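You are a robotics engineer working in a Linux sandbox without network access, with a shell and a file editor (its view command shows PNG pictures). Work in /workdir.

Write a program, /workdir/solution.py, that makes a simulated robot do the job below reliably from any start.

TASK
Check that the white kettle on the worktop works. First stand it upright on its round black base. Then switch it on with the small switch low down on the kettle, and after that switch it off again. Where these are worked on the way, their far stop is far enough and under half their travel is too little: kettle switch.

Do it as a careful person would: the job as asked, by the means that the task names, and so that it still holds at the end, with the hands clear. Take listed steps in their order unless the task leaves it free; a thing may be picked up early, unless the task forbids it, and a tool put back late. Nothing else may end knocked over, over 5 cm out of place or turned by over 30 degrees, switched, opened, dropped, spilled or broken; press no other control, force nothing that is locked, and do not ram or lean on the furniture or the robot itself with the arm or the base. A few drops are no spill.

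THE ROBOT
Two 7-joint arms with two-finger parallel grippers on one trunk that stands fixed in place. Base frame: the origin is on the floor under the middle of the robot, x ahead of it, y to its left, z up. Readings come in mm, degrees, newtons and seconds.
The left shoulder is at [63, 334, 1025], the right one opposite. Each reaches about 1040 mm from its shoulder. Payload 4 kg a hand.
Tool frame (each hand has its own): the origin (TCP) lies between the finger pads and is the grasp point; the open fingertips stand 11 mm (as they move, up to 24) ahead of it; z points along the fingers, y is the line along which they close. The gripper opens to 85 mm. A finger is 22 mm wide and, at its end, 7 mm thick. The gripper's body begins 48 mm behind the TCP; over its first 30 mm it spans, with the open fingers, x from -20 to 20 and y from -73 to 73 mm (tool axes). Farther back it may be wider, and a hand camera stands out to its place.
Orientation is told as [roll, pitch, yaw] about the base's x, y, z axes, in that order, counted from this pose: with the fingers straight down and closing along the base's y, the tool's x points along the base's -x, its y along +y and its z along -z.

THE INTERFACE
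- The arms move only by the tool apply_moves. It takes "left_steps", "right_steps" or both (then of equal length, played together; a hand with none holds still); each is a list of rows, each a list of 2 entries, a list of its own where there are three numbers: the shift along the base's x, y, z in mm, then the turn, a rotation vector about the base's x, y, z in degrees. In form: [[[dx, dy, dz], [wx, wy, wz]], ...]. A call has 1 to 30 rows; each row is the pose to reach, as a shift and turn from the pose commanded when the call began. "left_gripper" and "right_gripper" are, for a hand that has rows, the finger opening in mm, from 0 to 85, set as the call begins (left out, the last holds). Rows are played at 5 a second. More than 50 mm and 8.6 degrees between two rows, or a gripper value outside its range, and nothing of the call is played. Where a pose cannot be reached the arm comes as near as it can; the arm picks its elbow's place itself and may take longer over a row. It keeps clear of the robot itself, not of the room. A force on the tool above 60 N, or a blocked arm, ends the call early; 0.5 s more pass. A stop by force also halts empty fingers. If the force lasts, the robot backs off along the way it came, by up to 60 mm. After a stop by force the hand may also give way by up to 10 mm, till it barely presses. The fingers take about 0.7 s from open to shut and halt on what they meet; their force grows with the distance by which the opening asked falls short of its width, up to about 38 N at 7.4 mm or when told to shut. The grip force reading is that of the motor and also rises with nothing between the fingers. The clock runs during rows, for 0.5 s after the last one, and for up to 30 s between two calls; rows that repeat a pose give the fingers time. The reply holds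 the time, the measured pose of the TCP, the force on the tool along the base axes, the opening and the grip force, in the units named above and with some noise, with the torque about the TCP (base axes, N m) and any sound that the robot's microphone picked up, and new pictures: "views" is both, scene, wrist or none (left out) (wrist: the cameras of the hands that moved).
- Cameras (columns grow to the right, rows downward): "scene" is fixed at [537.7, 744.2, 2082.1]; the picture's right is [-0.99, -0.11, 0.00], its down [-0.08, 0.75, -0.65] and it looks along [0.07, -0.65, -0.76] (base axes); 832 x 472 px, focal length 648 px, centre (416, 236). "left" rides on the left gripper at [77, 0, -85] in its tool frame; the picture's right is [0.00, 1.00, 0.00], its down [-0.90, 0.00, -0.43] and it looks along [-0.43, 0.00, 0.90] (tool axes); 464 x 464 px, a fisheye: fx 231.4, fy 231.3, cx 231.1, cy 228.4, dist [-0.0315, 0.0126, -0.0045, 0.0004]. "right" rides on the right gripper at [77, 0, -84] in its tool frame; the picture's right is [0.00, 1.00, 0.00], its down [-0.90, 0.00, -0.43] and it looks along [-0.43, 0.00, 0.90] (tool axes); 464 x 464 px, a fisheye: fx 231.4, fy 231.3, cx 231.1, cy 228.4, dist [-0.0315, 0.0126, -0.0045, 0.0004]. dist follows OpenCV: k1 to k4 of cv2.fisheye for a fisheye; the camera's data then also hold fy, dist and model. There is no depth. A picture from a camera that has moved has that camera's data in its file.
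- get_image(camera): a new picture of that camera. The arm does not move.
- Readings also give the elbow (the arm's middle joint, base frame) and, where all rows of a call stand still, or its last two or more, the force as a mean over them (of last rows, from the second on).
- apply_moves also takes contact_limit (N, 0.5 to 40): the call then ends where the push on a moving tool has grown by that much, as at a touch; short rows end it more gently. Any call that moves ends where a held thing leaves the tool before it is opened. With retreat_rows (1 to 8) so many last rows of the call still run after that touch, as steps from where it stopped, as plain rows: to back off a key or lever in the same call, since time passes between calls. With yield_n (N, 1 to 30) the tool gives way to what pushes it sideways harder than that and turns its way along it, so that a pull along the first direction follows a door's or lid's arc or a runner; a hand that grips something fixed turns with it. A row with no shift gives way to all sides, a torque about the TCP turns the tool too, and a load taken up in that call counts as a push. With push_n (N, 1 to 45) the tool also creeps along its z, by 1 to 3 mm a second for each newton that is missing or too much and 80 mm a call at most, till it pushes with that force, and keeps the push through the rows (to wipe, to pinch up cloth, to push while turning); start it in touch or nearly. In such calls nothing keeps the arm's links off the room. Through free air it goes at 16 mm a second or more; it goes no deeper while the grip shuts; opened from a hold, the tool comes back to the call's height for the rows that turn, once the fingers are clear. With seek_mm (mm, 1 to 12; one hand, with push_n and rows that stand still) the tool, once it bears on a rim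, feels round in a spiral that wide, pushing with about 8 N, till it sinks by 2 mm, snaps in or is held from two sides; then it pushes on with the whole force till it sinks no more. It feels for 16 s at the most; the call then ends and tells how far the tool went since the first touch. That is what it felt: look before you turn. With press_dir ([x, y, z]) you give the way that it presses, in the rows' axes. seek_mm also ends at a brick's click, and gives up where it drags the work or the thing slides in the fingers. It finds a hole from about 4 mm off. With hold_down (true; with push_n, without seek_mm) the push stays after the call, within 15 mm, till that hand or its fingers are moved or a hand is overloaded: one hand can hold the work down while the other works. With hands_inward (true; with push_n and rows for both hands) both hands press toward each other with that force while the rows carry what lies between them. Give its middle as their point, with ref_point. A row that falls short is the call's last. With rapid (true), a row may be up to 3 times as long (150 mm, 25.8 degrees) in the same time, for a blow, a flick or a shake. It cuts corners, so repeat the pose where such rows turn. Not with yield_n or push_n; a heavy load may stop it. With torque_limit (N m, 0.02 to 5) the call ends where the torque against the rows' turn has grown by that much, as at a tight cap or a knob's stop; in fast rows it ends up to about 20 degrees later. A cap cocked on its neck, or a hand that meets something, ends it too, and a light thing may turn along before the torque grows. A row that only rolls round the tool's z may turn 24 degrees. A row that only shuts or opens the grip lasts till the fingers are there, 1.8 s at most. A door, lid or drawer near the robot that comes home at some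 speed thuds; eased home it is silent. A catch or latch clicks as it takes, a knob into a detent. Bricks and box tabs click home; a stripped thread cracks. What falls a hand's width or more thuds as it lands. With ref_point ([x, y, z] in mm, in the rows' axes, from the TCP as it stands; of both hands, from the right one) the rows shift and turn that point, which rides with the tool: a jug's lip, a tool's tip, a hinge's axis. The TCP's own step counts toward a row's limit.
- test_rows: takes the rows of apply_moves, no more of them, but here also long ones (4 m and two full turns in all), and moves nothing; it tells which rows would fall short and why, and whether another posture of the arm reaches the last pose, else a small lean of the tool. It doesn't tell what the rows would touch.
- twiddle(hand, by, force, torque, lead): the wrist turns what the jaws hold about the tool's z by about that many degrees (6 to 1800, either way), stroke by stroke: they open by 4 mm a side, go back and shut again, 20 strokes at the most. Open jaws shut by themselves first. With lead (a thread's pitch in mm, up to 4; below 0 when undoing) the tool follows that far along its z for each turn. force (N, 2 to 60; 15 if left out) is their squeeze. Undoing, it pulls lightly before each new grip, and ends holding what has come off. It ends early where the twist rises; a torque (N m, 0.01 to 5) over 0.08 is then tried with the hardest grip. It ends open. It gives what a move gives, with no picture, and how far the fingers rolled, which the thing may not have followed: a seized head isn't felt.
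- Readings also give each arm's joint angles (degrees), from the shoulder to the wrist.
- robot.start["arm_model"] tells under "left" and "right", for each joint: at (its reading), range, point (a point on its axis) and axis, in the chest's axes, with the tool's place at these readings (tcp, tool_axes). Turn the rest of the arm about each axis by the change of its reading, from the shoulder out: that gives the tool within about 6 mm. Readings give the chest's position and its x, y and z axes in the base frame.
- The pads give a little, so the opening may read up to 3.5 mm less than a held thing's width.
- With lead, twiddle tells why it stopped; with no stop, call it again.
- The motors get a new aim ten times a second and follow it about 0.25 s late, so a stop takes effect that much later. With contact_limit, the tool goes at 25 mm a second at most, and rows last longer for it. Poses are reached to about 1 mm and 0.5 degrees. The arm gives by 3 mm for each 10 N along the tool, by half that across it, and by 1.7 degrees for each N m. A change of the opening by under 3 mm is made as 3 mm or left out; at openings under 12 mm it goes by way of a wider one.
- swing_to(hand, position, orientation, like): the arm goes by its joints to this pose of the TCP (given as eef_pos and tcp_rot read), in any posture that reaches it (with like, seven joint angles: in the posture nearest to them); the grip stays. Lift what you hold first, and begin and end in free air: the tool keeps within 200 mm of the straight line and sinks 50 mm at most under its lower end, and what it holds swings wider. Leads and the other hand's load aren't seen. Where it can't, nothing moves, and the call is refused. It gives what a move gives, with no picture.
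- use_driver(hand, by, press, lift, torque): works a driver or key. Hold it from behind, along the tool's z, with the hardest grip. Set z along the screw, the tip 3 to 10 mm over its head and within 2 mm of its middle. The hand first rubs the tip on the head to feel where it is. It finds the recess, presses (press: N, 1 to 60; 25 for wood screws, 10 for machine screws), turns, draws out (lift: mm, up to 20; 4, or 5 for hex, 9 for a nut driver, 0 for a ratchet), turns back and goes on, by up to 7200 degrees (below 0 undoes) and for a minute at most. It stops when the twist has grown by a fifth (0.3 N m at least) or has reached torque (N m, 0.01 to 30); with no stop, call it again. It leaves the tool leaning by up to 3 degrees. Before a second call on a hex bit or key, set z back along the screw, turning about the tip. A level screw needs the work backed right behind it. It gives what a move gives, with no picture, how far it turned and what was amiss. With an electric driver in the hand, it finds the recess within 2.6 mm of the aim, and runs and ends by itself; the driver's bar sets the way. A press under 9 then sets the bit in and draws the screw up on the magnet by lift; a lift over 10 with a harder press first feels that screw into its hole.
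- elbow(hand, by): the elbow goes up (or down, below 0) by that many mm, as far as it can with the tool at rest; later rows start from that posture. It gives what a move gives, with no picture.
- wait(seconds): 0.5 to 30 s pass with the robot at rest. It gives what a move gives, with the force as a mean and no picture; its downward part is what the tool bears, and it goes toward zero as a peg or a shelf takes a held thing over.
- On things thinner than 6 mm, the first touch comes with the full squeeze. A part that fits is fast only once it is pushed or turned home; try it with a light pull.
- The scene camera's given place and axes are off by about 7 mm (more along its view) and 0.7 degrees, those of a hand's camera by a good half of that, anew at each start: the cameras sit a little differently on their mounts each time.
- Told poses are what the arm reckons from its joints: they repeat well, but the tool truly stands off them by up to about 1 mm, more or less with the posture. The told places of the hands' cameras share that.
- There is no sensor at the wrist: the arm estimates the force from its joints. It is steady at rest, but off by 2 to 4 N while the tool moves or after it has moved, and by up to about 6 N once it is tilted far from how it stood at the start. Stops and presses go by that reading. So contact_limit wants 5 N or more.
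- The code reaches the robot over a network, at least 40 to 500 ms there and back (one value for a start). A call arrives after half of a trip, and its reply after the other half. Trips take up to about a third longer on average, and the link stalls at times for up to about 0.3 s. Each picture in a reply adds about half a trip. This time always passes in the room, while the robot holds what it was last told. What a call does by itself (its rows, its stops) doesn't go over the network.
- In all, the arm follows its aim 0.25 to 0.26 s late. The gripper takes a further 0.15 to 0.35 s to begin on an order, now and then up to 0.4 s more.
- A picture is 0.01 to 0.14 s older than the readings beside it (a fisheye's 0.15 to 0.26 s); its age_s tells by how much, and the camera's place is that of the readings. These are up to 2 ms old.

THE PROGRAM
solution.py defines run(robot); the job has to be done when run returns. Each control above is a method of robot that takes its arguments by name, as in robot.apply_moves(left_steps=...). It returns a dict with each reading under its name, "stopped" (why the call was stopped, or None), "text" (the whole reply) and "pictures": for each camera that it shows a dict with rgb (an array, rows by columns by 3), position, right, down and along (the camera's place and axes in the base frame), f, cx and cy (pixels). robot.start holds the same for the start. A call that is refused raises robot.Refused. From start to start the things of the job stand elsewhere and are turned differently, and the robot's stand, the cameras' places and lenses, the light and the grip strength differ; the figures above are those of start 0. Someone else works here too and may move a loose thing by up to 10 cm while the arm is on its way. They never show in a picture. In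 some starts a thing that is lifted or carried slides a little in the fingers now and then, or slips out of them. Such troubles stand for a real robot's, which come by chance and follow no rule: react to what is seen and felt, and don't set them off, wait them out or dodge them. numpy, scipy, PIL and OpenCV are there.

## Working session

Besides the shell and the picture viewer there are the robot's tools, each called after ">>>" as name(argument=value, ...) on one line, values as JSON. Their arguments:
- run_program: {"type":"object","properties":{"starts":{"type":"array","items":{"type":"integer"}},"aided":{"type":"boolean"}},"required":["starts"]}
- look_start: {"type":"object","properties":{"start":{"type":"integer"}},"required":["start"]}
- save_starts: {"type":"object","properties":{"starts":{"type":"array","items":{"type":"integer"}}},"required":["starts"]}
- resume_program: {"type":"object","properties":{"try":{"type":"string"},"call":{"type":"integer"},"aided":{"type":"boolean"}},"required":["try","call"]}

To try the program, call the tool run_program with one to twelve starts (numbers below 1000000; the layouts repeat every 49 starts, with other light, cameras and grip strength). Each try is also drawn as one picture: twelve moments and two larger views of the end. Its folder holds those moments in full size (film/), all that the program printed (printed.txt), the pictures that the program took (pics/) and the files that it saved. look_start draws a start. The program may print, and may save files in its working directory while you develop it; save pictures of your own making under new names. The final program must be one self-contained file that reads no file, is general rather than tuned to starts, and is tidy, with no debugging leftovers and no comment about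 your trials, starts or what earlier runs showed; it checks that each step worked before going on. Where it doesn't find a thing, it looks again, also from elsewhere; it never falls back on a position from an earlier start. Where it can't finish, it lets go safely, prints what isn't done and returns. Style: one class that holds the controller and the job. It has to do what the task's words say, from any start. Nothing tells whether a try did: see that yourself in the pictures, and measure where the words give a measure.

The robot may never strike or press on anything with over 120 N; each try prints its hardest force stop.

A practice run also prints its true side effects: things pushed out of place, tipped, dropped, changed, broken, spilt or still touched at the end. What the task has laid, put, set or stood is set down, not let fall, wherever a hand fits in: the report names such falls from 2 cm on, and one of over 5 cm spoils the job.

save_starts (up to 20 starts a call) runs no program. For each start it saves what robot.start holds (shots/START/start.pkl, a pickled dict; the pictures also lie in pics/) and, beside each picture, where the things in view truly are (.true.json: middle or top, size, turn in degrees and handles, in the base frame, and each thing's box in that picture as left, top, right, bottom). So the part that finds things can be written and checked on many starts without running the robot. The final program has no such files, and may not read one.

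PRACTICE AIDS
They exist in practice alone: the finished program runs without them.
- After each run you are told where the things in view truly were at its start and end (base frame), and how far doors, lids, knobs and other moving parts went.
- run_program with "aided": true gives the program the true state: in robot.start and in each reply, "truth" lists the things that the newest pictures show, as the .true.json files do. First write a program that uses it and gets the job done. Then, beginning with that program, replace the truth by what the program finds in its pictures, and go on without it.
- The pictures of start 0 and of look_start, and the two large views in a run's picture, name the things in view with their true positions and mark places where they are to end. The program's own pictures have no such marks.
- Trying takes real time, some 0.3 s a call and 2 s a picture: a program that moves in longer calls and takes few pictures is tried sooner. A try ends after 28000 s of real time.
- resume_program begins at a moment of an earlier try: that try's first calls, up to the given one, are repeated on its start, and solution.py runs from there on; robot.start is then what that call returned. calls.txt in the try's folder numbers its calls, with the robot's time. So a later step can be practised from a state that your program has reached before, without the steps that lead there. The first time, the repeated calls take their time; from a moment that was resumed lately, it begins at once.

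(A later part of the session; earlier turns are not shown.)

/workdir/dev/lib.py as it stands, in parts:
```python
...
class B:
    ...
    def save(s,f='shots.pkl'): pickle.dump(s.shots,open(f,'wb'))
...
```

>>> run_program(starts=[401253,572174,108927,603820,263442,15751,768701,229257,429977,295058,192920,962857])

```text
start 401253: the program ran to its end; ended at 305 s after 155 calls; force stops 0; side effects: none; picture: runs/046_start401253/film.png
truly, at the start (base frame, mm): kettle middle [626.0, -91.0, 1008.0], turned -4.0 degrees; kettle base top [849.0, 194.0, 927.0], turned -170.0 degrees; kettle switch middle [644.0, -189.0, 932.0], turned to -0.0 degrees (shut 0.0, open 14.0); kettle lid middle [598.0, -88.0, 1109.0], turned to -0.0 degrees (shut 0.0, open 82.0); mug middle [588.0, 207.0, 957.0], turned 162.0 degrees; toaster browning dial middle [695.0, -310.0, 948.0], turned to 100.0 degrees (shut 0.0, open 250.0); toaster lever middle [803.0, -277.0, 1036.0], slid to -0.0 (shut 0.0, open 76.0)
truly, at the end (base frame, mm): kettle middle [820.0, 187.0, 1024.0], turned -163.0 degrees; kettle switch middle [768.0, 271.0, 948.0], turned to 0.0 degrees (shut 0.0, open 14.0); kettle lid middle [847.0, 195.0, 1125.0], turned to -0.0 degrees (shut 0.0, open 82.0); mug middle [588.0, 207.0, 957.0], turned 162.0 degrees; toaster browning dial middle [695.0, -310.0, 948.0], turned to 100.0 degrees (shut 0.0, open 250.0); toaster lever middle [803.0, -277.0, 1036.0], slid to -0.0 (shut 0.0, open 76.0); kettle base middle [849.0, 194.0, 921.0], turned -80.0 degrees
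truly, parts that move: kettle switch turns from 0 (shut) to 14 (open) degrees: -0 at the start, -0 to 14 on the way, 0 at the end; kettle lid turns from 0 (shut) to 82 (open) degrees: -0 at the start, -0 to -0 on the way, -0 at the end; toaster browning dial turns from 0 (shut) to 250 (open) degrees: 100 at the start, 100 to 100 on the way, 100 at the end; toaster lever slides from 0 (shut) to 76 (open) mm: -0 at the start, -0 to -0 on the way, -0 at the end; toaster cancel button slides from 0 (shut) to 2 (open) mm: -0 at the start, -0 to -0 on the way, -0 at the end; top pantry unit drawer slides from 0 (shut) to 475 (open) mm: 0 at the start, 0 to 0 on the way, 0 at the end; tap lever turns from 0 (shut) to 40 (open) degrees: -0 at the start, -0 to -0 on the way, -0 at the end
The kettle stands on its base and has been switched on and off.

start 572174: the program ran to its end; ended at 348 s after 193 calls; force stops 0; side effects: none; picture: runs/046_start572174/film.png
truly, at the start (base frame, mm): kettle middle [628.0, -68.0, 1008.0], turned 2.0 degrees; kettle base top [881.0, 202.0, 927.0], turned 125.0 degrees; kettle switch middle [656.0, -163.0, 932.0], turned to -0.0 degrees (shut 0.0, open 14.0); kettle lid middle [600.0, -68.0, 1109.0], turned to -0.0 degrees (shut 0.0, open 82.0); mug middle [573.0, 220.0, 957.0], turned 164.0 degrees; toaster browning dial middle [699.0, -293.0, 948.0], turned to 100.0 degrees (shut 0.0, open 250.0)
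truly, at the end (base frame, mm): kettle middle [851.0, 193.0, 1024.0], turned -163.0 degrees; kettle switch middle [800.0, 279.0, 948.0], turned to 0.0 degrees (shut 0.0, open 14.0); kettle lid middle [878.0, 201.0, 1125.0], turned to -0.0 degrees (shut 0.0, open 82.0); mug middle [573.0, 220.0, 957.0], turned 164.0 degrees; toaster browning dial middle [699.0, -293.0, 948.0], turned to 100.0 degrees (shut 0.0, open 250.0); kettle base middle [881.0, 202.0, 921.0], turned -145.0 degrees; toaster lever middle [807.0, -255.0, 1036.0], slid to -0.0 (shut 0.0, open 76.0)
truly, parts that move: kettle switch turns from 0 (shut) to 14 (open) degrees: -0 at the start, -0 to 14 on the way, 0 at the end; kettle lid turns from 0 (shut) to 82 (open) degrees: -0 at the start, -0 to -0 on the way, -0 at the end; toaster browning dial turns from 0 (shut) to 250 (open) degrees: 100 at the start, 100 to 100 on the way, 100 at the end; toaster lever slides from 0 (shut) to 76 (open) mm: -0 at the start, -0 to -0 on the way, -0 at the end; toaster cancel button slides from 0 (shut) to 2 (open) mm: -0 at the start, -0 to -0 on the way, -0 at the end; top pantry unit drawer slides from 0 (shut) to 475 (open) mm: 0 at the start, 0 to 0 on the way, 0 at the end; tap lever turns from 0 (shut) to 40 (open) degrees: -0 at the start, -0 to -0 on the way, -0 at the end
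Setback: the kettle has slid in the fingers
The kettle stands on its base and has been switched on and off.

start 108927: the program ran to its end; ended at 299 s after 181 calls; force stops 0; side effects: none; picture: runs/046_start108927/film.png
truly, at the start (base frame, mm): kettle middle [560.0, -219.0, 1008.0], turned -79.0 degrees; kettle base top [970.0, 103.0, 927.0], turned 61.0 degrees; kettle switch middle [470.0, -261.0, 932.0], turned to -0.0 degrees (shut 0.0, open 14.0); kettle lid middle [555.0, -191.0, 1109.0], turned to -0.0 degrees (shut 0.0, open 82.0); mug middle [633.0, 105.0, 957.0], turned 155.0 degrees; toaster lever middle [790.0, -400.0, 1036.0], slid to -0.0 (shut 0.0, open 76.0)
truly, at the end (base frame, mm): kettle middle [937.0, 101.0, 1027.0], turned -167.0 degrees; kettle switch middle [893.0, 186.0, 946.0], turned to 0.0 degrees (shut 0.0, open 14.0); kettle lid middle [961.0, 112.0, 1128.0], turned to -0.0 degrees (shut 0.0, open 82.0); toaster browning dial middle [678.0, -421.0, 948.0], turned to 100.0 degrees (shut 0.0, open 250.0); mug middle [633.0, 105.0, 957.0], turned 155.0 degrees; tap spout middle [1014.0, 562.0, 1182.0], turned to 0.0 degrees (shut 0.0, open 60.0); toaster lever middle [790.0, -400.0, 1036.0], slid to -0.0 (shut 0.0, open 76.0); kettle base middle [969.0, 103.0, 921.0], turned 151.0 degrees
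truly, parts that move: kettle switch turns from 0 (shut) to 14 (open) degrees: -0 at the start, -0 to 14 on the way, 0 at the end; kettle lid turns from 0 (shut) to 82 (open) degrees: -0 at the start, -0 to -0 on the way, -0 at the end; toaster lever slides from 0 (shut) to 76 (open) mm: -0 at the start, -0 to -0 on the way, -0 at the end; toaster browning dial turns from 0 (shut) to 250 (open) degrees: 100 at the start, 100 to 100 on the way, 100 at the end; top pantry unit drawer slides from 0 (shut) to 475 (open) mm: 0 at the start, 0 to 0 on the way, 0 at the end; toaster cancel button slides from 0 (shut) to 2 (open) mm: -0 at the start, -0 to -0 on the way, -0 at the end; tap spout turns from 0 (shut) to 60 (open) degrees: 0 at the start, 0 to 0 on the way, 0 at the end; tap lever turns from 0 (shut) to 40 (open) degrees: -0 at the start, -0 to -0 on the way, -0 at the end
Setback: the kettle has slid in the fingers
The kettle stands on its base and has been switched on and off.

start 603820: the program ran to its end; ended at 235 s after 149 calls; force stops 0; side effects: none; picture: runs/046_start603820/film.png
truly, at the start (base frame, mm): kettle middle [572.0, -39.0, 1008.0], turned -11.0 degrees; kettle base top [957.0, 167.0, 927.0], turned 104.0 degrees; kettle switch middle [578.0, -138.0, 932.0], turned to -0.0 degrees (shut 0.0, open 14.0); kettle lid middle [545.0, -33.0, 1109.0], turned to -0.0 degrees (shut 0.0, open 82.0); mug middle [586.0, 211.0, 957.0], turned 165.0 degrees; toaster browning dial middle [726.0, -299.0, 948.0], turned to 100.0 degrees (shut 0.0, open 250.0)
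truly, at the end (base frame, mm): kettle middle [927.0, 159.0, 1024.0], turned -160.0 degrees; kettle switch middle [871.0, 241.0, 948.0], turned to 0.0 degrees (shut 0.0, open 14.0); kettle lid middle [954.0, 168.0, 1125.0], turned to -0.0 degrees (shut 0.0, open 82.0); mug middle [586.0, 211.0, 957.0], turned 165.0 degrees; kettle base middle [957.0, 167.0, 921.0], turned -166.0 degrees; toaster browning dial middle [726.0, -299.0, 948.0], turned to 100.0 degrees (shut 0.0, open 250.0); kettle base plug middle [1084.0, 6.0, 1080.0], turned -85.0 degrees; toaster lever middle [832.0, -259.0, 1036.0], slid to -0.0 (shut 0.0, open 76.0)
truly, parts that move: kettle switch turns from 0 (shut) to 14 (open) degrees: -0 at the start, -0 to 14 on the way, 0 at the end; kettle lid turns from 0 (shut) to 82 (open) degrees: -0 at the start, -0 to -0 on the way, -0 at the end; toaster browning dial turns from 0 (shut) to 250 (open) degrees: 100 at the start, 100 to 100 on the way, 100 at the end; toaster lever slides from 0 (shut) to 76 (open) mm: -0 at the start, -0 to -0 on the way, -0 at the end; top pantry unit drawer slides from 0 (shut) to 475 (open) mm: 0 at the start, 0 to 0 on the way, 0 at the end; toaster cancel button slides from 0 (shut) to 2 (open) mm: -0 at the start, -0 to -0 on the way, -0 at the end; tap lever turns from 0 (shut) to 40 (open) degrees: -0 at the start, -0 to -0 on the way, -0 at the end
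The kettle stands on its base and has been switched on and off.

start 263442: the program ran to its end; ended at 170 s after 104 calls; force stops 0; side effects: none; picture: runs/046_start263442/film.png
truly, at the start (base frame, mm): kettle middle [614.0, 40.0, 1008.0], turned -159.0 degrees; kettle base top [936.0, 245.0, 927.0], turned 21.0 degrees; kettle switch middle [557.0, 121.0, 932.0], turned to -0.0 degrees (shut 0.0, open 14.0); kettle lid middle [641.0, 50.0, 1109.0], turned to -0.0 degrees (shut 0.0, open 82.0); mug middle [614.0, 222.0, 957.0], turned 161.0 degrees
truly, at the end (base frame, mm): kettle middle [913.0, 239.0, 1029.0], turned -159.0 degrees; kettle switch middle [853.0, 317.0, 953.0], turned to 0.0 degrees (shut 0.0, open 14.0); kettle lid middle [943.0, 252.0, 1129.0], turned to -0.0 degrees (shut 0.0, open 82.0); mug middle [614.0, 222.0, 957.0], turned 161.0 degrees; kettle base middle [936.0, 245.0, 921.0], turned 111.0 degrees; toaster browning dial middle [719.0, -296.0, 948.0], turned to 100.0 degrees (shut 0.0, open 250.0); tap spout middle [942.0, 718.0, 1182.0], turned to 0.0 degrees (shut 0.0, open 60.0); toaster lever middle [828.0, -263.0, 1036.0], slid to -0.0 (shut 0.0, open 76.0); kettle base cord middle [979.0, 123.0, 962.0]
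truly, parts that move: kettle switch turns from 0 (shut) to 14 (open) degrees: -0 at the start, -0 to 14 on the way, 0 at the end; kettle lid turns from 0 (shut) to 82 (open) degrees: -0 at the start, -0 to -0 on the way, -0 at the end; toaster browning dial turns from 0 (shut) to 250 (open) degrees: 100 at the start, 100 to 100 on the way, 100 at the end; toaster lever slides from 0 (shut) to 76 (open) mm: -0 at the start, -0 to -0 on the way, -0 at the end; top pantry unit drawer slides from 0 (shut) to 475 (open) mm: 0 at the start, 0 to 0 on the way, 0 at the end; toaster cancel button slides from 0 (shut) to 2 (open) mm: -0 at the start, -0 to -0 on the way, -0 at the end; tap spout turns from 0 (shut) to 60 (open) degrees: 0 at the start, 0 to 0 on the way, 0 at the end; tap lever turns from 0 (shut) to 40 (open) degrees: -0 at the start, -0 to -0 on the way, -0 at the end
The kettle stands on its base and has been switched on and off.

start 15751: the program ran to its end; ended at 142 s after 101 calls; force stops 0; side effects: none; picture: runs/046_start15751/film.png
truly, at the start (base frame, mm): kettle middle [675.0, -12.0, 1008.0], turned 172.0 degrees; kettle base top [928.0, 211.0, 927.0], turned -97.0 degrees; kettle switch middle [665.0, 87.0, 932.0], turned to -0.0 degrees (shut 0.0, open 14.0); mug middle [623.0, 252.0, 957.0], turned 166.0 degrees; kettle lid middle [703.0, -16.0, 1109.0], turned to -0.0 degrees (shut 0.0, open 82.0)
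truly, at the end (base frame, mm): kettle middle [898.0, 210.0, 1024.0], turned -177.0 degrees; kettle switch middle [869.0, 305.0, 948.0], turned to 0.0 degrees (shut 0.0, open 14.0); kettle lid middle [926.0, 211.0, 1125.0], turned to -0.0 degrees (shut 0.0, open 82.0); mug middle [623.0, 252.0, 957.0], turned 166.0 degrees; kettle base middle [928.0, 211.0, 921.0], turned -7.0 degrees
truly, parts that move: kettle switch turns from 0 (shut) to 14 (open) degrees: -0 at the start, -0 to 14 on the way, 0 at the end; kettle lid turns from 0 (shut) to 82 (open) degrees: -0 at the start, -0 to -0 on the way, -0 at the end; toaster lever slides from 0 (shut) to 76 (open) mm: -0 at the start, -0 to -0 on the way, -0 at the end; toaster browning dial turns from 0 (shut) to 250 (open) degrees: 100 at the start, 100 to 100 on the way, 100 at the end; top pantry unit drawer slides from 0 (shut) to 475 (open) mm: 0 at the start, 0 to 0 on the way, 0 at the end; toaster cancel button slides from 0 (shut) to 2 (open) mm: -0 at the start, -0 to -0 on the way, -0 at the end; tap lever turns from 0 (shut) to 40 (open) degrees: -0 at the start, -0 to -0 on the way, -0 at the end
The kettle stands on its base and has been switched on and off.

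start 768701: the program ran to its end; ended at 249 s after 145 calls; force stops 0; side effects: none; picture: runs/046_start768701/film.png
truly, at the start (base frame, mm): kettle middle [574.0, -64.0, 1008.0], turned -81.0 degrees; kettle base top [959.0, 237.0, 927.0], turned 172.0 degrees; kettle switch middle [482.0, -102.0, 932.0], turned to -0.0 degrees (shut 0.0, open 14.0); kettle lid middle [570.0, -36.0, 1109.0], turned to -0.0 degrees (shut 0.0, open 82.0); mug middle [607.0, 245.0, 957.0], turned 165.0 degrees
truly, at the end (base frame, mm): kettle middle [931.0, 225.0, 1024.0], turned -152.0 degrees; kettle switch middle [865.0, 300.0, 948.0], turned to 0.0 degrees (shut 0.0, open 14.0); kettle lid middle [956.0, 238.0, 1125.0], turned to -0.0 degrees (shut 0.0, open 82.0); mug middle [607.0, 245.0, 957.0], turned 165.0 degrees; kettle base middle [959.0, 237.0, 921.0], turned -98.0 degrees; toaster browning dial middle [740.0, -266.0, 948.0], turned to 100.0 degrees (shut 0.0, open 250.0)
truly, parts that move: kettle switch turns from 0 (shut) to 14 (open) degrees: -0 at the start, -0 to 14 on the way, 0 at the end; kettle lid turns from 0 (shut) to 82 (open) degrees: -0 at the start, -0 to -0 on the way, -0 at the end; toaster browning dial turns from 0 (shut) to 250 (open) degrees: 100 at the start, 100 to 100 on the way, 100 at the end; toaster lever slides from 0 (shut) to 76 (open) mm: -0 at the start, -0 to -0 on the way, -0 at the end; top pantry unit drawer slides from 0 (shut) to 475 (open) mm: 0 at the start, 0 to 0 on the way, 0 at the end; toaster cancel button slides from 0 (shut) to 2 (open) mm: -0 at the start, -0 to -0 on the way, -0 at the end; tap spout turns from 0 (shut) to 60 (open) degrees: 0 at the start, 0 to 0 on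 the way, 0 at the end; tap lever turns from 0 (shut) to 40 (open) degrees: -0 at the start, -0 to -0 on the way, -0 at the end
The kettle stands on its base and has been switched on and off.

start 229257: the program ran to its end; ended at 237 s after 138 calls; force stops 0; side effects: none; picture: runs/046_start229257/film.png
truly, at the start (base frame, mm): kettle middle [586.0, -96.0, 1008.0], turned 13.0 degrees; kettle base top [918.0, 132.0, 927.0], turned -24.0 degrees; kettle switch middle [630.0, -185.0, 932.0], turned to -0.0 degrees (shut 0.0, open 14.0); kettle lid middle [558.0, -101.0, 1109.0], turned to -0.0 degrees (shut 0.0, open 82.0); mug middle [618.0, 194.0, 957.0], turned 162.0 degrees
truly, at the end (base frame, mm): kettle middle [886.0, 129.0, 1027.0], turned 179.0 degrees; kettle switch middle [865.0, 229.0, 955.0], turned to 0.0 degrees (shut 0.0, open 14.0); kettle lid middle [910.0, 123.0, 1129.0], turned to -0.0 degrees (shut 0.0, open 82.0); mug middle [618.0, 194.0, 957.0], turned 162.0 degrees; kettle base middle [918.0, 132.0, 921.0], turned 66.0 degrees; kettle base cord middle [992.0, 92.0, 954.0]; toaster browning dial middle [732.0, -321.0, 948.0], turned to 100.0 degrees (shut 0.0, open 250.0); toaster lever middle [840.0, -286.0, 1036.0], slid to -0.0 (shut 0.0, open 76.0)
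truly, parts that move: kettle switch turns from 0 (shut) to 14 (open) degrees: -0 at the start, -0 to 14 on the way, 0 at the end; kettle lid turns from 0 (shut) to 82 (open) degrees: -0 at the start, -0 to -0 on the way, -0 at the end; toaster browning dial turns from 0 (shut) to 250 (open) degrees: 100 at the start, 100 to 100 on the way, 100 at the end; toaster lever slides from 0 (shut) to 76 (open) mm: -0 at the start, -0 to -0 on the way, -0 at the end; top pantry unit drawer slides from 0 (shut) to 475 (open) mm: 0 at the start, 0 to 0 on the way, 0 at the end; tap spout turns from 0 (shut) to 60 (open) degrees: 0 at the start, 0 to 0 on the way, 0 at the end; toaster cancel button slides from 0 (shut) to 2 (open) mm: -0 at the start, -0 to -0 on the way, -0 at the end; tap lever turns from 0 (shut) to 40 (open) degrees: -0 at the start, -0 to -0 on the way, -0 at the end
The kettle stands on its base and has been switched on and off.

start 429977: the program ran to its end; ended at 219 s after 144 calls; force stops 0; side effects: none; picture: runs/046_start429977/film.png
truly, at the start (base frame, mm): kettle middle [782.0, 24.0, 1008.0], turned 44.0 degrees; kettle base top [788.0, 312.0, 927.0], turned -169.0 degrees; kettle switch middle [866.0, -30.0, 932.0], turned to -0.0 degrees (shut 0.0, open 14.0); mug middle [588.0, 258.0, 957.0], turned 165.0 degrees; kettle lid middle [761.0, 5.0, 1109.0], turned to -0.0 degrees (shut 0.0, open 82.0); toaster browning dial middle [726.0, -251.0, 948.0], turned to 100.0 degrees (shut 0.0, open 250.0)
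truly, at the end (base frame, mm): kettle middle [759.0, 315.0, 1024.0], turned 171.0 degrees; kettle lid middle [787.0, 310.0, 1125.0], turned to -0.0 degrees (shut 0.0, open 82.0); mug middle [588.0, 258.0, 957.0], turned 165.0 degrees; tap spout middle [882.0, 776.0, 1182.0], turned to 0.0 degrees (shut 0.0, open 60.0); kettle base middle [788.0, 312.0, 921.0], turned -79.0 degrees; toaster browning dial middle [726.0, -251.0, 948.0], turned to 100.0 degrees (shut 0.0, open 250.0); toaster lever middle [833.0, -211.0, 1036.0], slid to -0.0 (shut 0.0, open 76.0)
truly, parts that move: kettle switch turns from 0 (shut) to 14 (open) degrees: -0 at the start, -0 to 14 on the way, 0 at the end; kettle lid turns from 0 (shut) to 82 (open) degrees: -0 at the start, -0 to -0 on the way, -0 at the end; toaster browning dial turns from 0 (shut) to 250 (open) degrees: 100 at the start, 100 to 100 on the way, 100 at the end; toaster lever slides from 0 (shut) to 76 (open) mm: -0 at the start, -0 to -0 on the way, -0 at the end; toaster cancel button slides from 0 (shut) to 2 (open) mm: -0 at the start, -0 to -0 on the way, -0 at the end; top pantry unit drawer slides from 0 (shut) to 475 (open) mm: 0 at the start, 0 to 0 on the way, 0 at the end; second pantry unit drawer slides from 0 (shut) to 475 (open) mm: 0 at the start, 0 to 0 on the way, 0 at the end; tap spout turns from 0 (shut) to 60 (open) degrees: 0 at the start, 0 to 0 on the way, 0 at the end
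The kettle stands on its base and has been switched on and off.

start 295058: the program ran to its end; ended at 242 s after 134 calls; force stops 0; side effects: none; picture: runs/046_start295058/film.png
truly, at the start (base frame, mm): kettle middle [612.0, -100.0, 1008.0], turned -114.0 degrees; kettle base top [948.0, 151.0, 927.0], turned 29.0 degrees; kettle switch middle [514.0, -83.0, 932.0], turned to -0.0 degrees (shut 0.0, open 14.0); kettle lid middle [624.0, -75.0, 1109.0], turned to -0.0 degrees (shut 0.0, open 82.0); mug middle [649.0, 227.0, 957.0], turned 160.0 degrees
truly, at the end (base frame, mm): kettle middle [916.0, 137.0, 1024.0], turned -164.0 degrees; kettle switch middle [866.0, 224.0, 948.0], turned to 0.0 degrees (shut 0.0, open 14.0); kettle lid middle [943.0, 145.0, 1125.0], turned to -0.0 degrees (shut 0.0, open 82.0); mug middle [649.0, 227.0, 957.0], turned 160.0 degrees; kettle base middle [948.0, 151.0, 921.0], turned 119.0 degrees; kettle base cord middle [979.0, 33.0, 956.0]
truly, parts that move: kettle switch turns from 0 (shut) to 14 (open) degrees: -0 at the start, -0 to 14 on the way, 0 at the end; kettle lid turns from 0 (shut) to 82 (open) degrees: -0 at the start, -0 to -0 on the way, -0 at the end; toaster browning dial turns from 0 (shut) to 250 (open) degrees: 100 at the start, 100 to 100 on the way, 100 at the end; toaster lever slides from 0 (shut) to 76 (open) mm: -0 at the start, -0 to -0 on the way, -0 at the end; toaster cancel button slides from 0 (shut) to 2 (open) mm: -0 at the start, -0 to -0 on the way, -0 at the end; top pantry unit drawer slides from 0 (shut) to 475 (open) mm: 0 at the start, 0 to 0 on the way, 0 at the end; second pantry unit drawer slides from 0 (shut) to 475 (open) mm: 0 at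 the start, 0 to 0 on the way, 0 at the end
The kettle stands on its base and has been switched on and off.

start 192920: the program ran to its end; ended at 885 s after 402 calls; force stops 0; side effects: none; picture: runs/046_start192920/film.png
truly, at the start (base frame, mm): kettle middle [538.0, -276.0, 1008.0], turned -75.0 degrees; kettle base top [904.0, 50.0, 916.0], turned 80.0 degrees; kettle switch middle [451.0, -324.0, 932.0], turned to -0.0 degrees (shut 0.0, open 14.0); kettle lid middle [532.0, -248.0, 1109.0], turned to -0.0 degrees (shut 0.0, open 82.0); mug middle [595.0, 142.0, 957.0], turned 158.0 degrees
truly, at the end (base frame, mm): 
truly, parts that move: kettle switch turns from 0 (shut) to 14 (open) degrees: -0 at the start, -0 to 14 on the way, 13.4 at the end; kettle lid turns from 0 (shut) to 82 (open) degrees: -0 at the start, -0 to -0 on the way, -0 at the end; toaster lever slides from 0 (shut) to 76 (open) mm: -0 at the start, -0 to -0 on the way, -0 at the end; toaster browning dial turns from 0 (shut) to 250 (open) degrees: 100 at the start, 100 to 100 on the way, 100 at the end; top pantry unit drawer slides from 0 (shut) to 475 (open) mm: 0 at the start, 0 to 0 on the way, 0 at the end; toaster cancel button slides from 0 (shut) to 2 (open) mm: -0 at the start, -0 to -0 on the way, -0 at the end; tap lever turns from 0 (shut) to 40 (open) degrees: -0 at the start, -0 to -0 on the way, -0 at the end
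Setback: the kettle did not go on
Setback: the kettle did not go on
Setback: the kettle did not go on
Setback: the kettle did not go on
Setback: the kettle did not go on
Setback: the kettle did not go on
Setback: the kettle did not go on
Setback: the kettle did not go on
Setback: the kettle did not go on
Setback: the kettle did not go on
Setback: the kettle did not go on
Setback: the kettle did not go on
Not done: switch it on, switch it off

start 962857: the program ran to its end; ended at 814 s after 439 calls; force stops 0; side effects: none; picture: runs/046_start962857/film.png
truly, at the start (base frame, mm): kettle middle [538.0, -276.0, 1008.0], turned -75.0 degrees; kettle base top [906.0, 52.0, 916.0], turned 81.0 degrees; kettle switch middle [451.0, -324.0, 932.0], turned to -0.0 degrees (shut 0.0, open 14.0); kettle lid middle [532.0, -248.0, 1109.0], turned to -0.0 degrees (shut 0.0, open 82.0); mug middle [595.0, 142.0, 957.0], turned 158.0 degrees; toaster browning dial middle [665.0, -381.0, 948.0], turned to 100.0 degrees (shut 0.0, open 250.0)
truly, at the end (base frame, mm): kettle middle [880.0, 53.0, 1031.0], turned 176.0 degrees; kettle switch middle [864.0, 151.0, 955.0], turned to 0.0 degrees (shut 0.0, open 14.0); kettle lid middle [908.0, 50.0, 1132.0], turned to -0.0 degrees (shut 0.0, open 82.0); mug middle [595.0, 142.0, 957.0], turned 158.0 degrees; toaster lever middle [776.0, -355.0, 1036.0], slid to -0.0 (shut 0.0, open 76.0); toaster browning dial middle [665.0, -381.0, 948.0], turned to 100.0 degrees (shut 0.0, open 250.0); kettle base middle [906.0, 52.0, 921.0], turned -9.0 degrees
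truly, parts that move: kettle switch turns from 0 (shut) to 14 (open) degrees: -0 at the start, -0 to 14 on the way, 0 at the end; kettle lid turns from 0 (shut) to 82 (open) degrees: -0 at the start, -0 to -0 on the way, -0 at the end; toaster browning dial turns from 0 (shut) to 250 (open) degrees: 100 at the start, 100 to 100 on the way, 100 at the end; toaster lever slides from 0 (shut) to 76 (open) mm: -0 at the start, -0 to -0 on the way, -0 at the end; top pantry unit drawer slides from 0 (shut) to 475 (open) mm: 0 at the start, 0 to 0 on the way, 0 at the end; toaster cancel button slides from 0 (shut) to 2 (open) mm: -0 at the start, -0 to -0 on the way, -0 at the end; tap lever turns from 0 (shut) to 40 (open) degrees: -0 at the start, -0 to -0 on the way, -0 at the end
Setback: the kettle did not go on
Setback: the kettle did not go on
Setback: the kettle did not go on
Setback: the kettle did not go on
Setback: the kettle did not go on
Setback: the kettle did not go on
Setback: the kettle did not go on
Setback: the kettle did not go on
Setback: the kettle did not go on
Setback: the kettle did not go on
Setback: the kettle did not go on
Setback: the kettle did not go on
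Not done: switch it on, switch it off
```

View /workdir/runs/046_start192920/film.png

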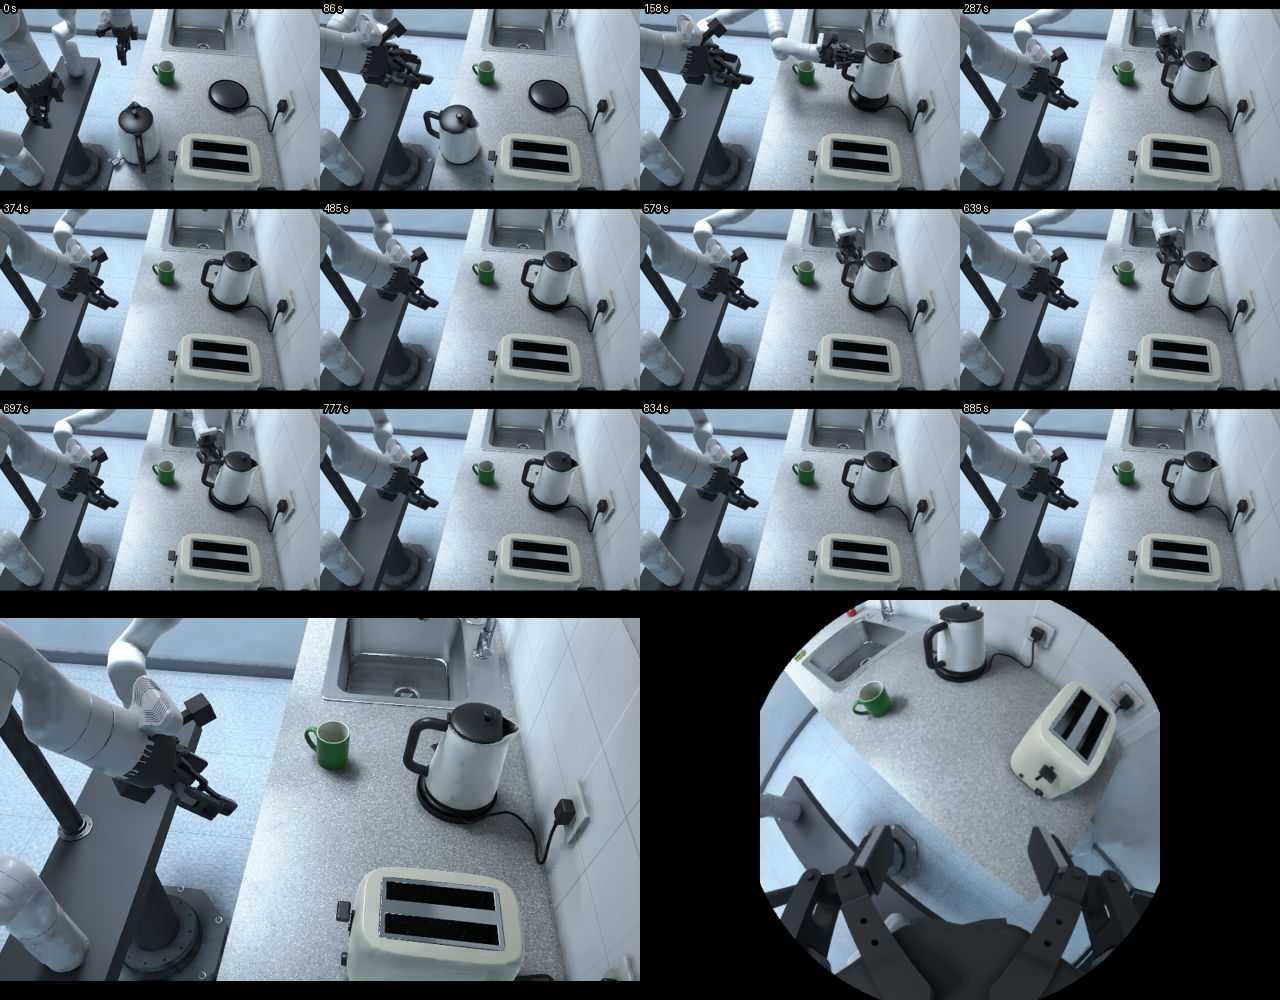

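View /workdir/runs/046_start962857/film.png

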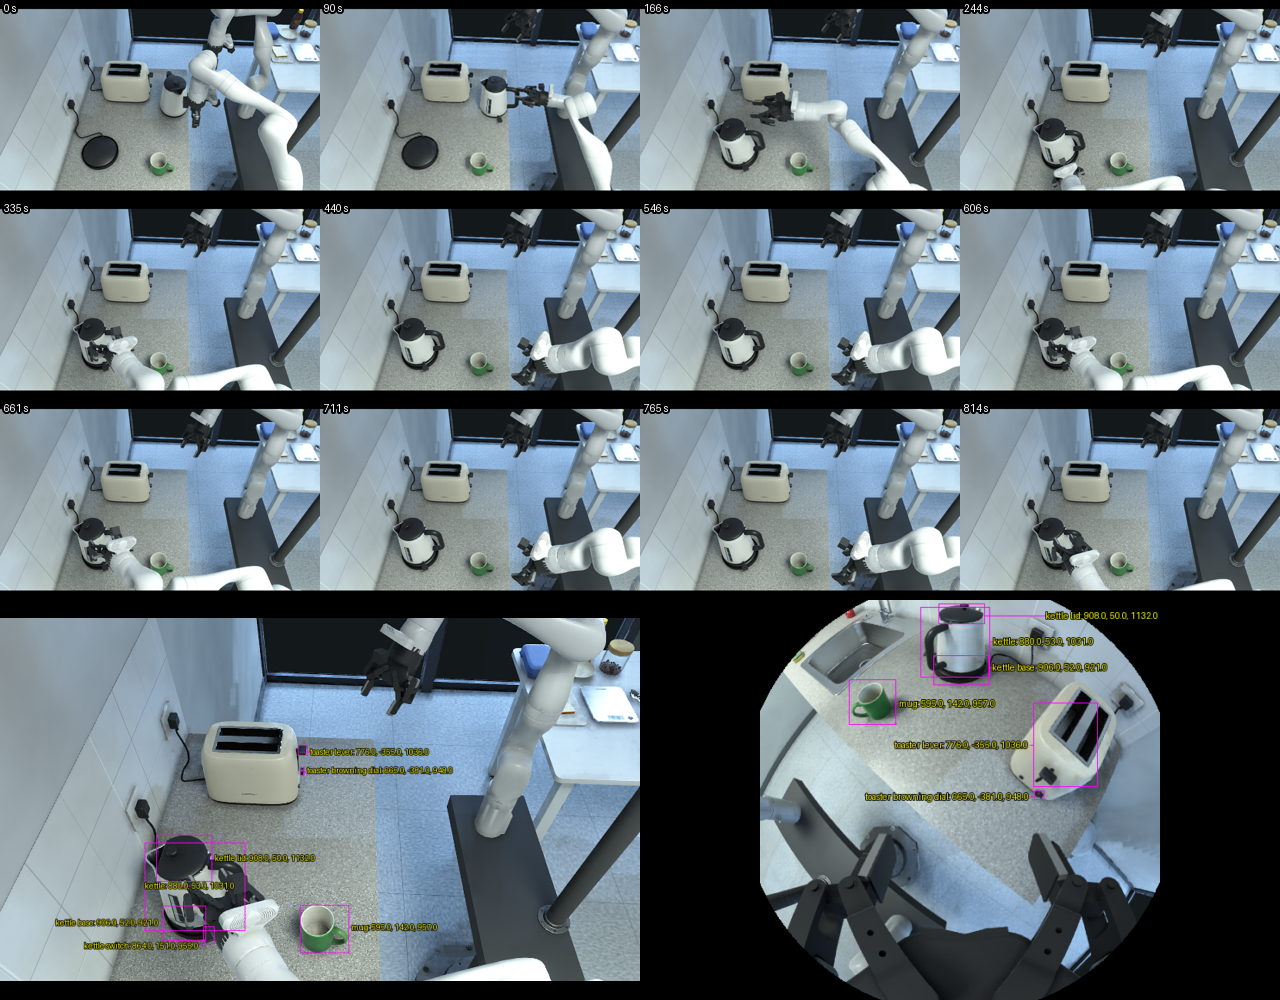

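```bash
cd /workdir; tail -40 runs/046_start192920/calls.txt | cut -c1-220; ls runs/046_start192920/pics | tail -12; ls runs/046_start192920/film
```

```text
363 797.7 s get_image
364 798.2 s get_image
365 798.8 s get_image
366 802.0 s apply_moves
367 804.0 s apply_moves
368 805.1 s apply_moves
369 806.2 s apply_moves
370 807.4 s apply_moves
371 808.5 s apply_moves
372 810.3 s apply_moves
373 811.6 s apply_moves
374 812.0 s get_image
375 812.6 s get_image
376 813.1 s get_image
377 827.5 s apply_moves
378 831.8 s swing_to
379 833.7 s apply_moves
380 834.0 s get_image
381 834.5 s get_image
382 835.1 s get_image
383 839.4 s swing_to
384 839.8 s get_image
385 840.3 s get_image
386 840.9 s get_image
387 854.5 s apply_moves
388 854.9 s get_image
389 855.4 s get_image
390 855.9 s get_image
391 859.1 s apply_moves
392 861.1 s apply_moves
393 862.2 s apply_moves
394 863.4 s apply_moves
395 864.5 s apply_moves
396 865.5 s apply_moves
397 867.4 s apply_moves
398 868.8 s apply_moves
399 869.1 s get_image
400 869.7 s get_image
401 870.2 s get_image
402 884.6 s apply_moves
415_scene.json
415_scene.png
416_left.json
416_left.png
417_right.json
417_right.png
426_scene.json
426_scene.png
427_left.json
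427_left.png
428_right.json
428_right.png
00_0s.png
01_86s.png
02_158s.png
03_287s.png
04_374s.png
05_485s.png
06_579s.png
07_639s.png
08_697s.png
09_777s.png
10_834s.png
11_885s.png
```

```bash
cd /workdir && for d in runs/*; do [ -f $d/calls.txt ] && echo "$(tail -1 $d/calls.txt | awk '{print $2, $1}') $d"; done | sort -n | tail -8; cat runs/046_start192920/printed.txt | tail -4; python3 - <<'E'
from PIL import Image
import numpy as np
d='runs/046_start192920/'
a=np.array(Image.open(d+'film/10_834s.png'));b=np.array(Image.open(d+'film/11_885s.png'))
print(a.shape,b.shape,abs(a.astype(int)-b).max())
im=Image.new('RGB',(1400,1172))
im.paste(Image.open(d+'pics/416_left.png').resize((700,700)),(0,0))
im.paste(Image.open(d+'pics/427_left.png').resize((700,700)),(700,0))
im.paste(Image.open(d+'pics/426_scene.png'),(0,700))
im.save('out/end192920.png')
E
```

```text
559.9 193 runs/015_start42
562.0 278 runs/039_start32414
588.6 333 runs/027_start9
665.3 365 runs/017_start8
668.0 371 runs/044_start946662
813.8 439 runs/046_start962857
884.6 402 runs/046_start192920
1129.8 388 runs/017_start9
Setback: the kettle did not go on
Setback: the kettle did not go on
Setback: the kettle did not go on
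Not done: switch it on, switch it off
(400, 640, 3) (400, 640, 3) 209
```

View /workdir/out/end192920.png

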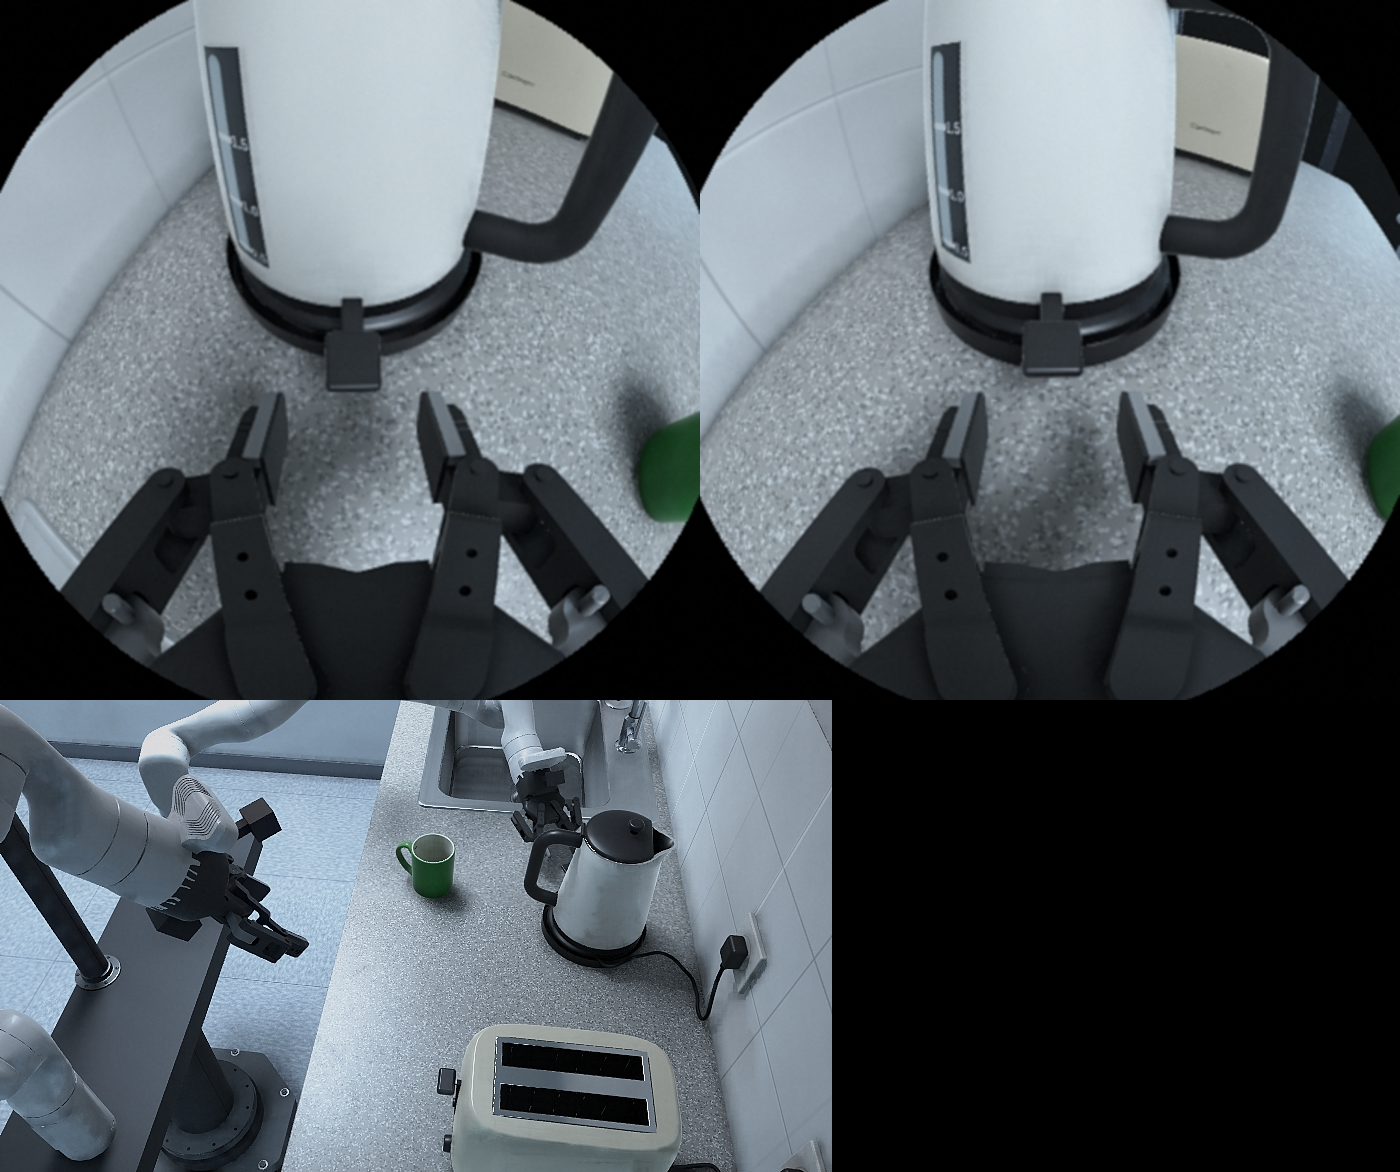

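>>> look_start(start=7)

```text
time: 0.0
left_eef_pos: [374.9, -28.5, 1227.6]
left_tcp_rot: [-0.1, 0.0, 0.0]
left_wrist_force: [0.0, 0.0, 0.0]
left_moment: [0.0, 0.0, 0.0]
left_finger_gap: 85.2
left_grasp_force: 0.1
left_joint angles: [48.5, 27.7, -0.2, 35.9, 0.0, 116.4, 131.5]
left_elbow: [193.8, 187.1, 1396.9]
right_eef_pos: [345.0, -420.2, 1167.3]
right_tcp_rot: [0.0, 0.0, -0.1]
right_wrist_force: [0.0, 0.0, 0.0]
right_moment: [0.0, 0.0, 0.0]
right_finger_gap: 85.2
right_grasp_force: 0.0
right_joint angles: [-115.6, -12.6, -76.9, 84.6, -12.4, 98.1, -142.9]
right_elbow: [93.0, -237.2, 1434.2]
chest position: [-0.1, -0.0, 1024.8]
chest axes: [[1.0, 0.0001, 0.0], [-0.0001, 1.0, 0.0], [0.0, 0.0, 1.0]]
pictures: runs/047_start7/pics/000_scene.png, runs/047_start7/pics/000_right.png, runs/047_start7/pics/000_left.png
```

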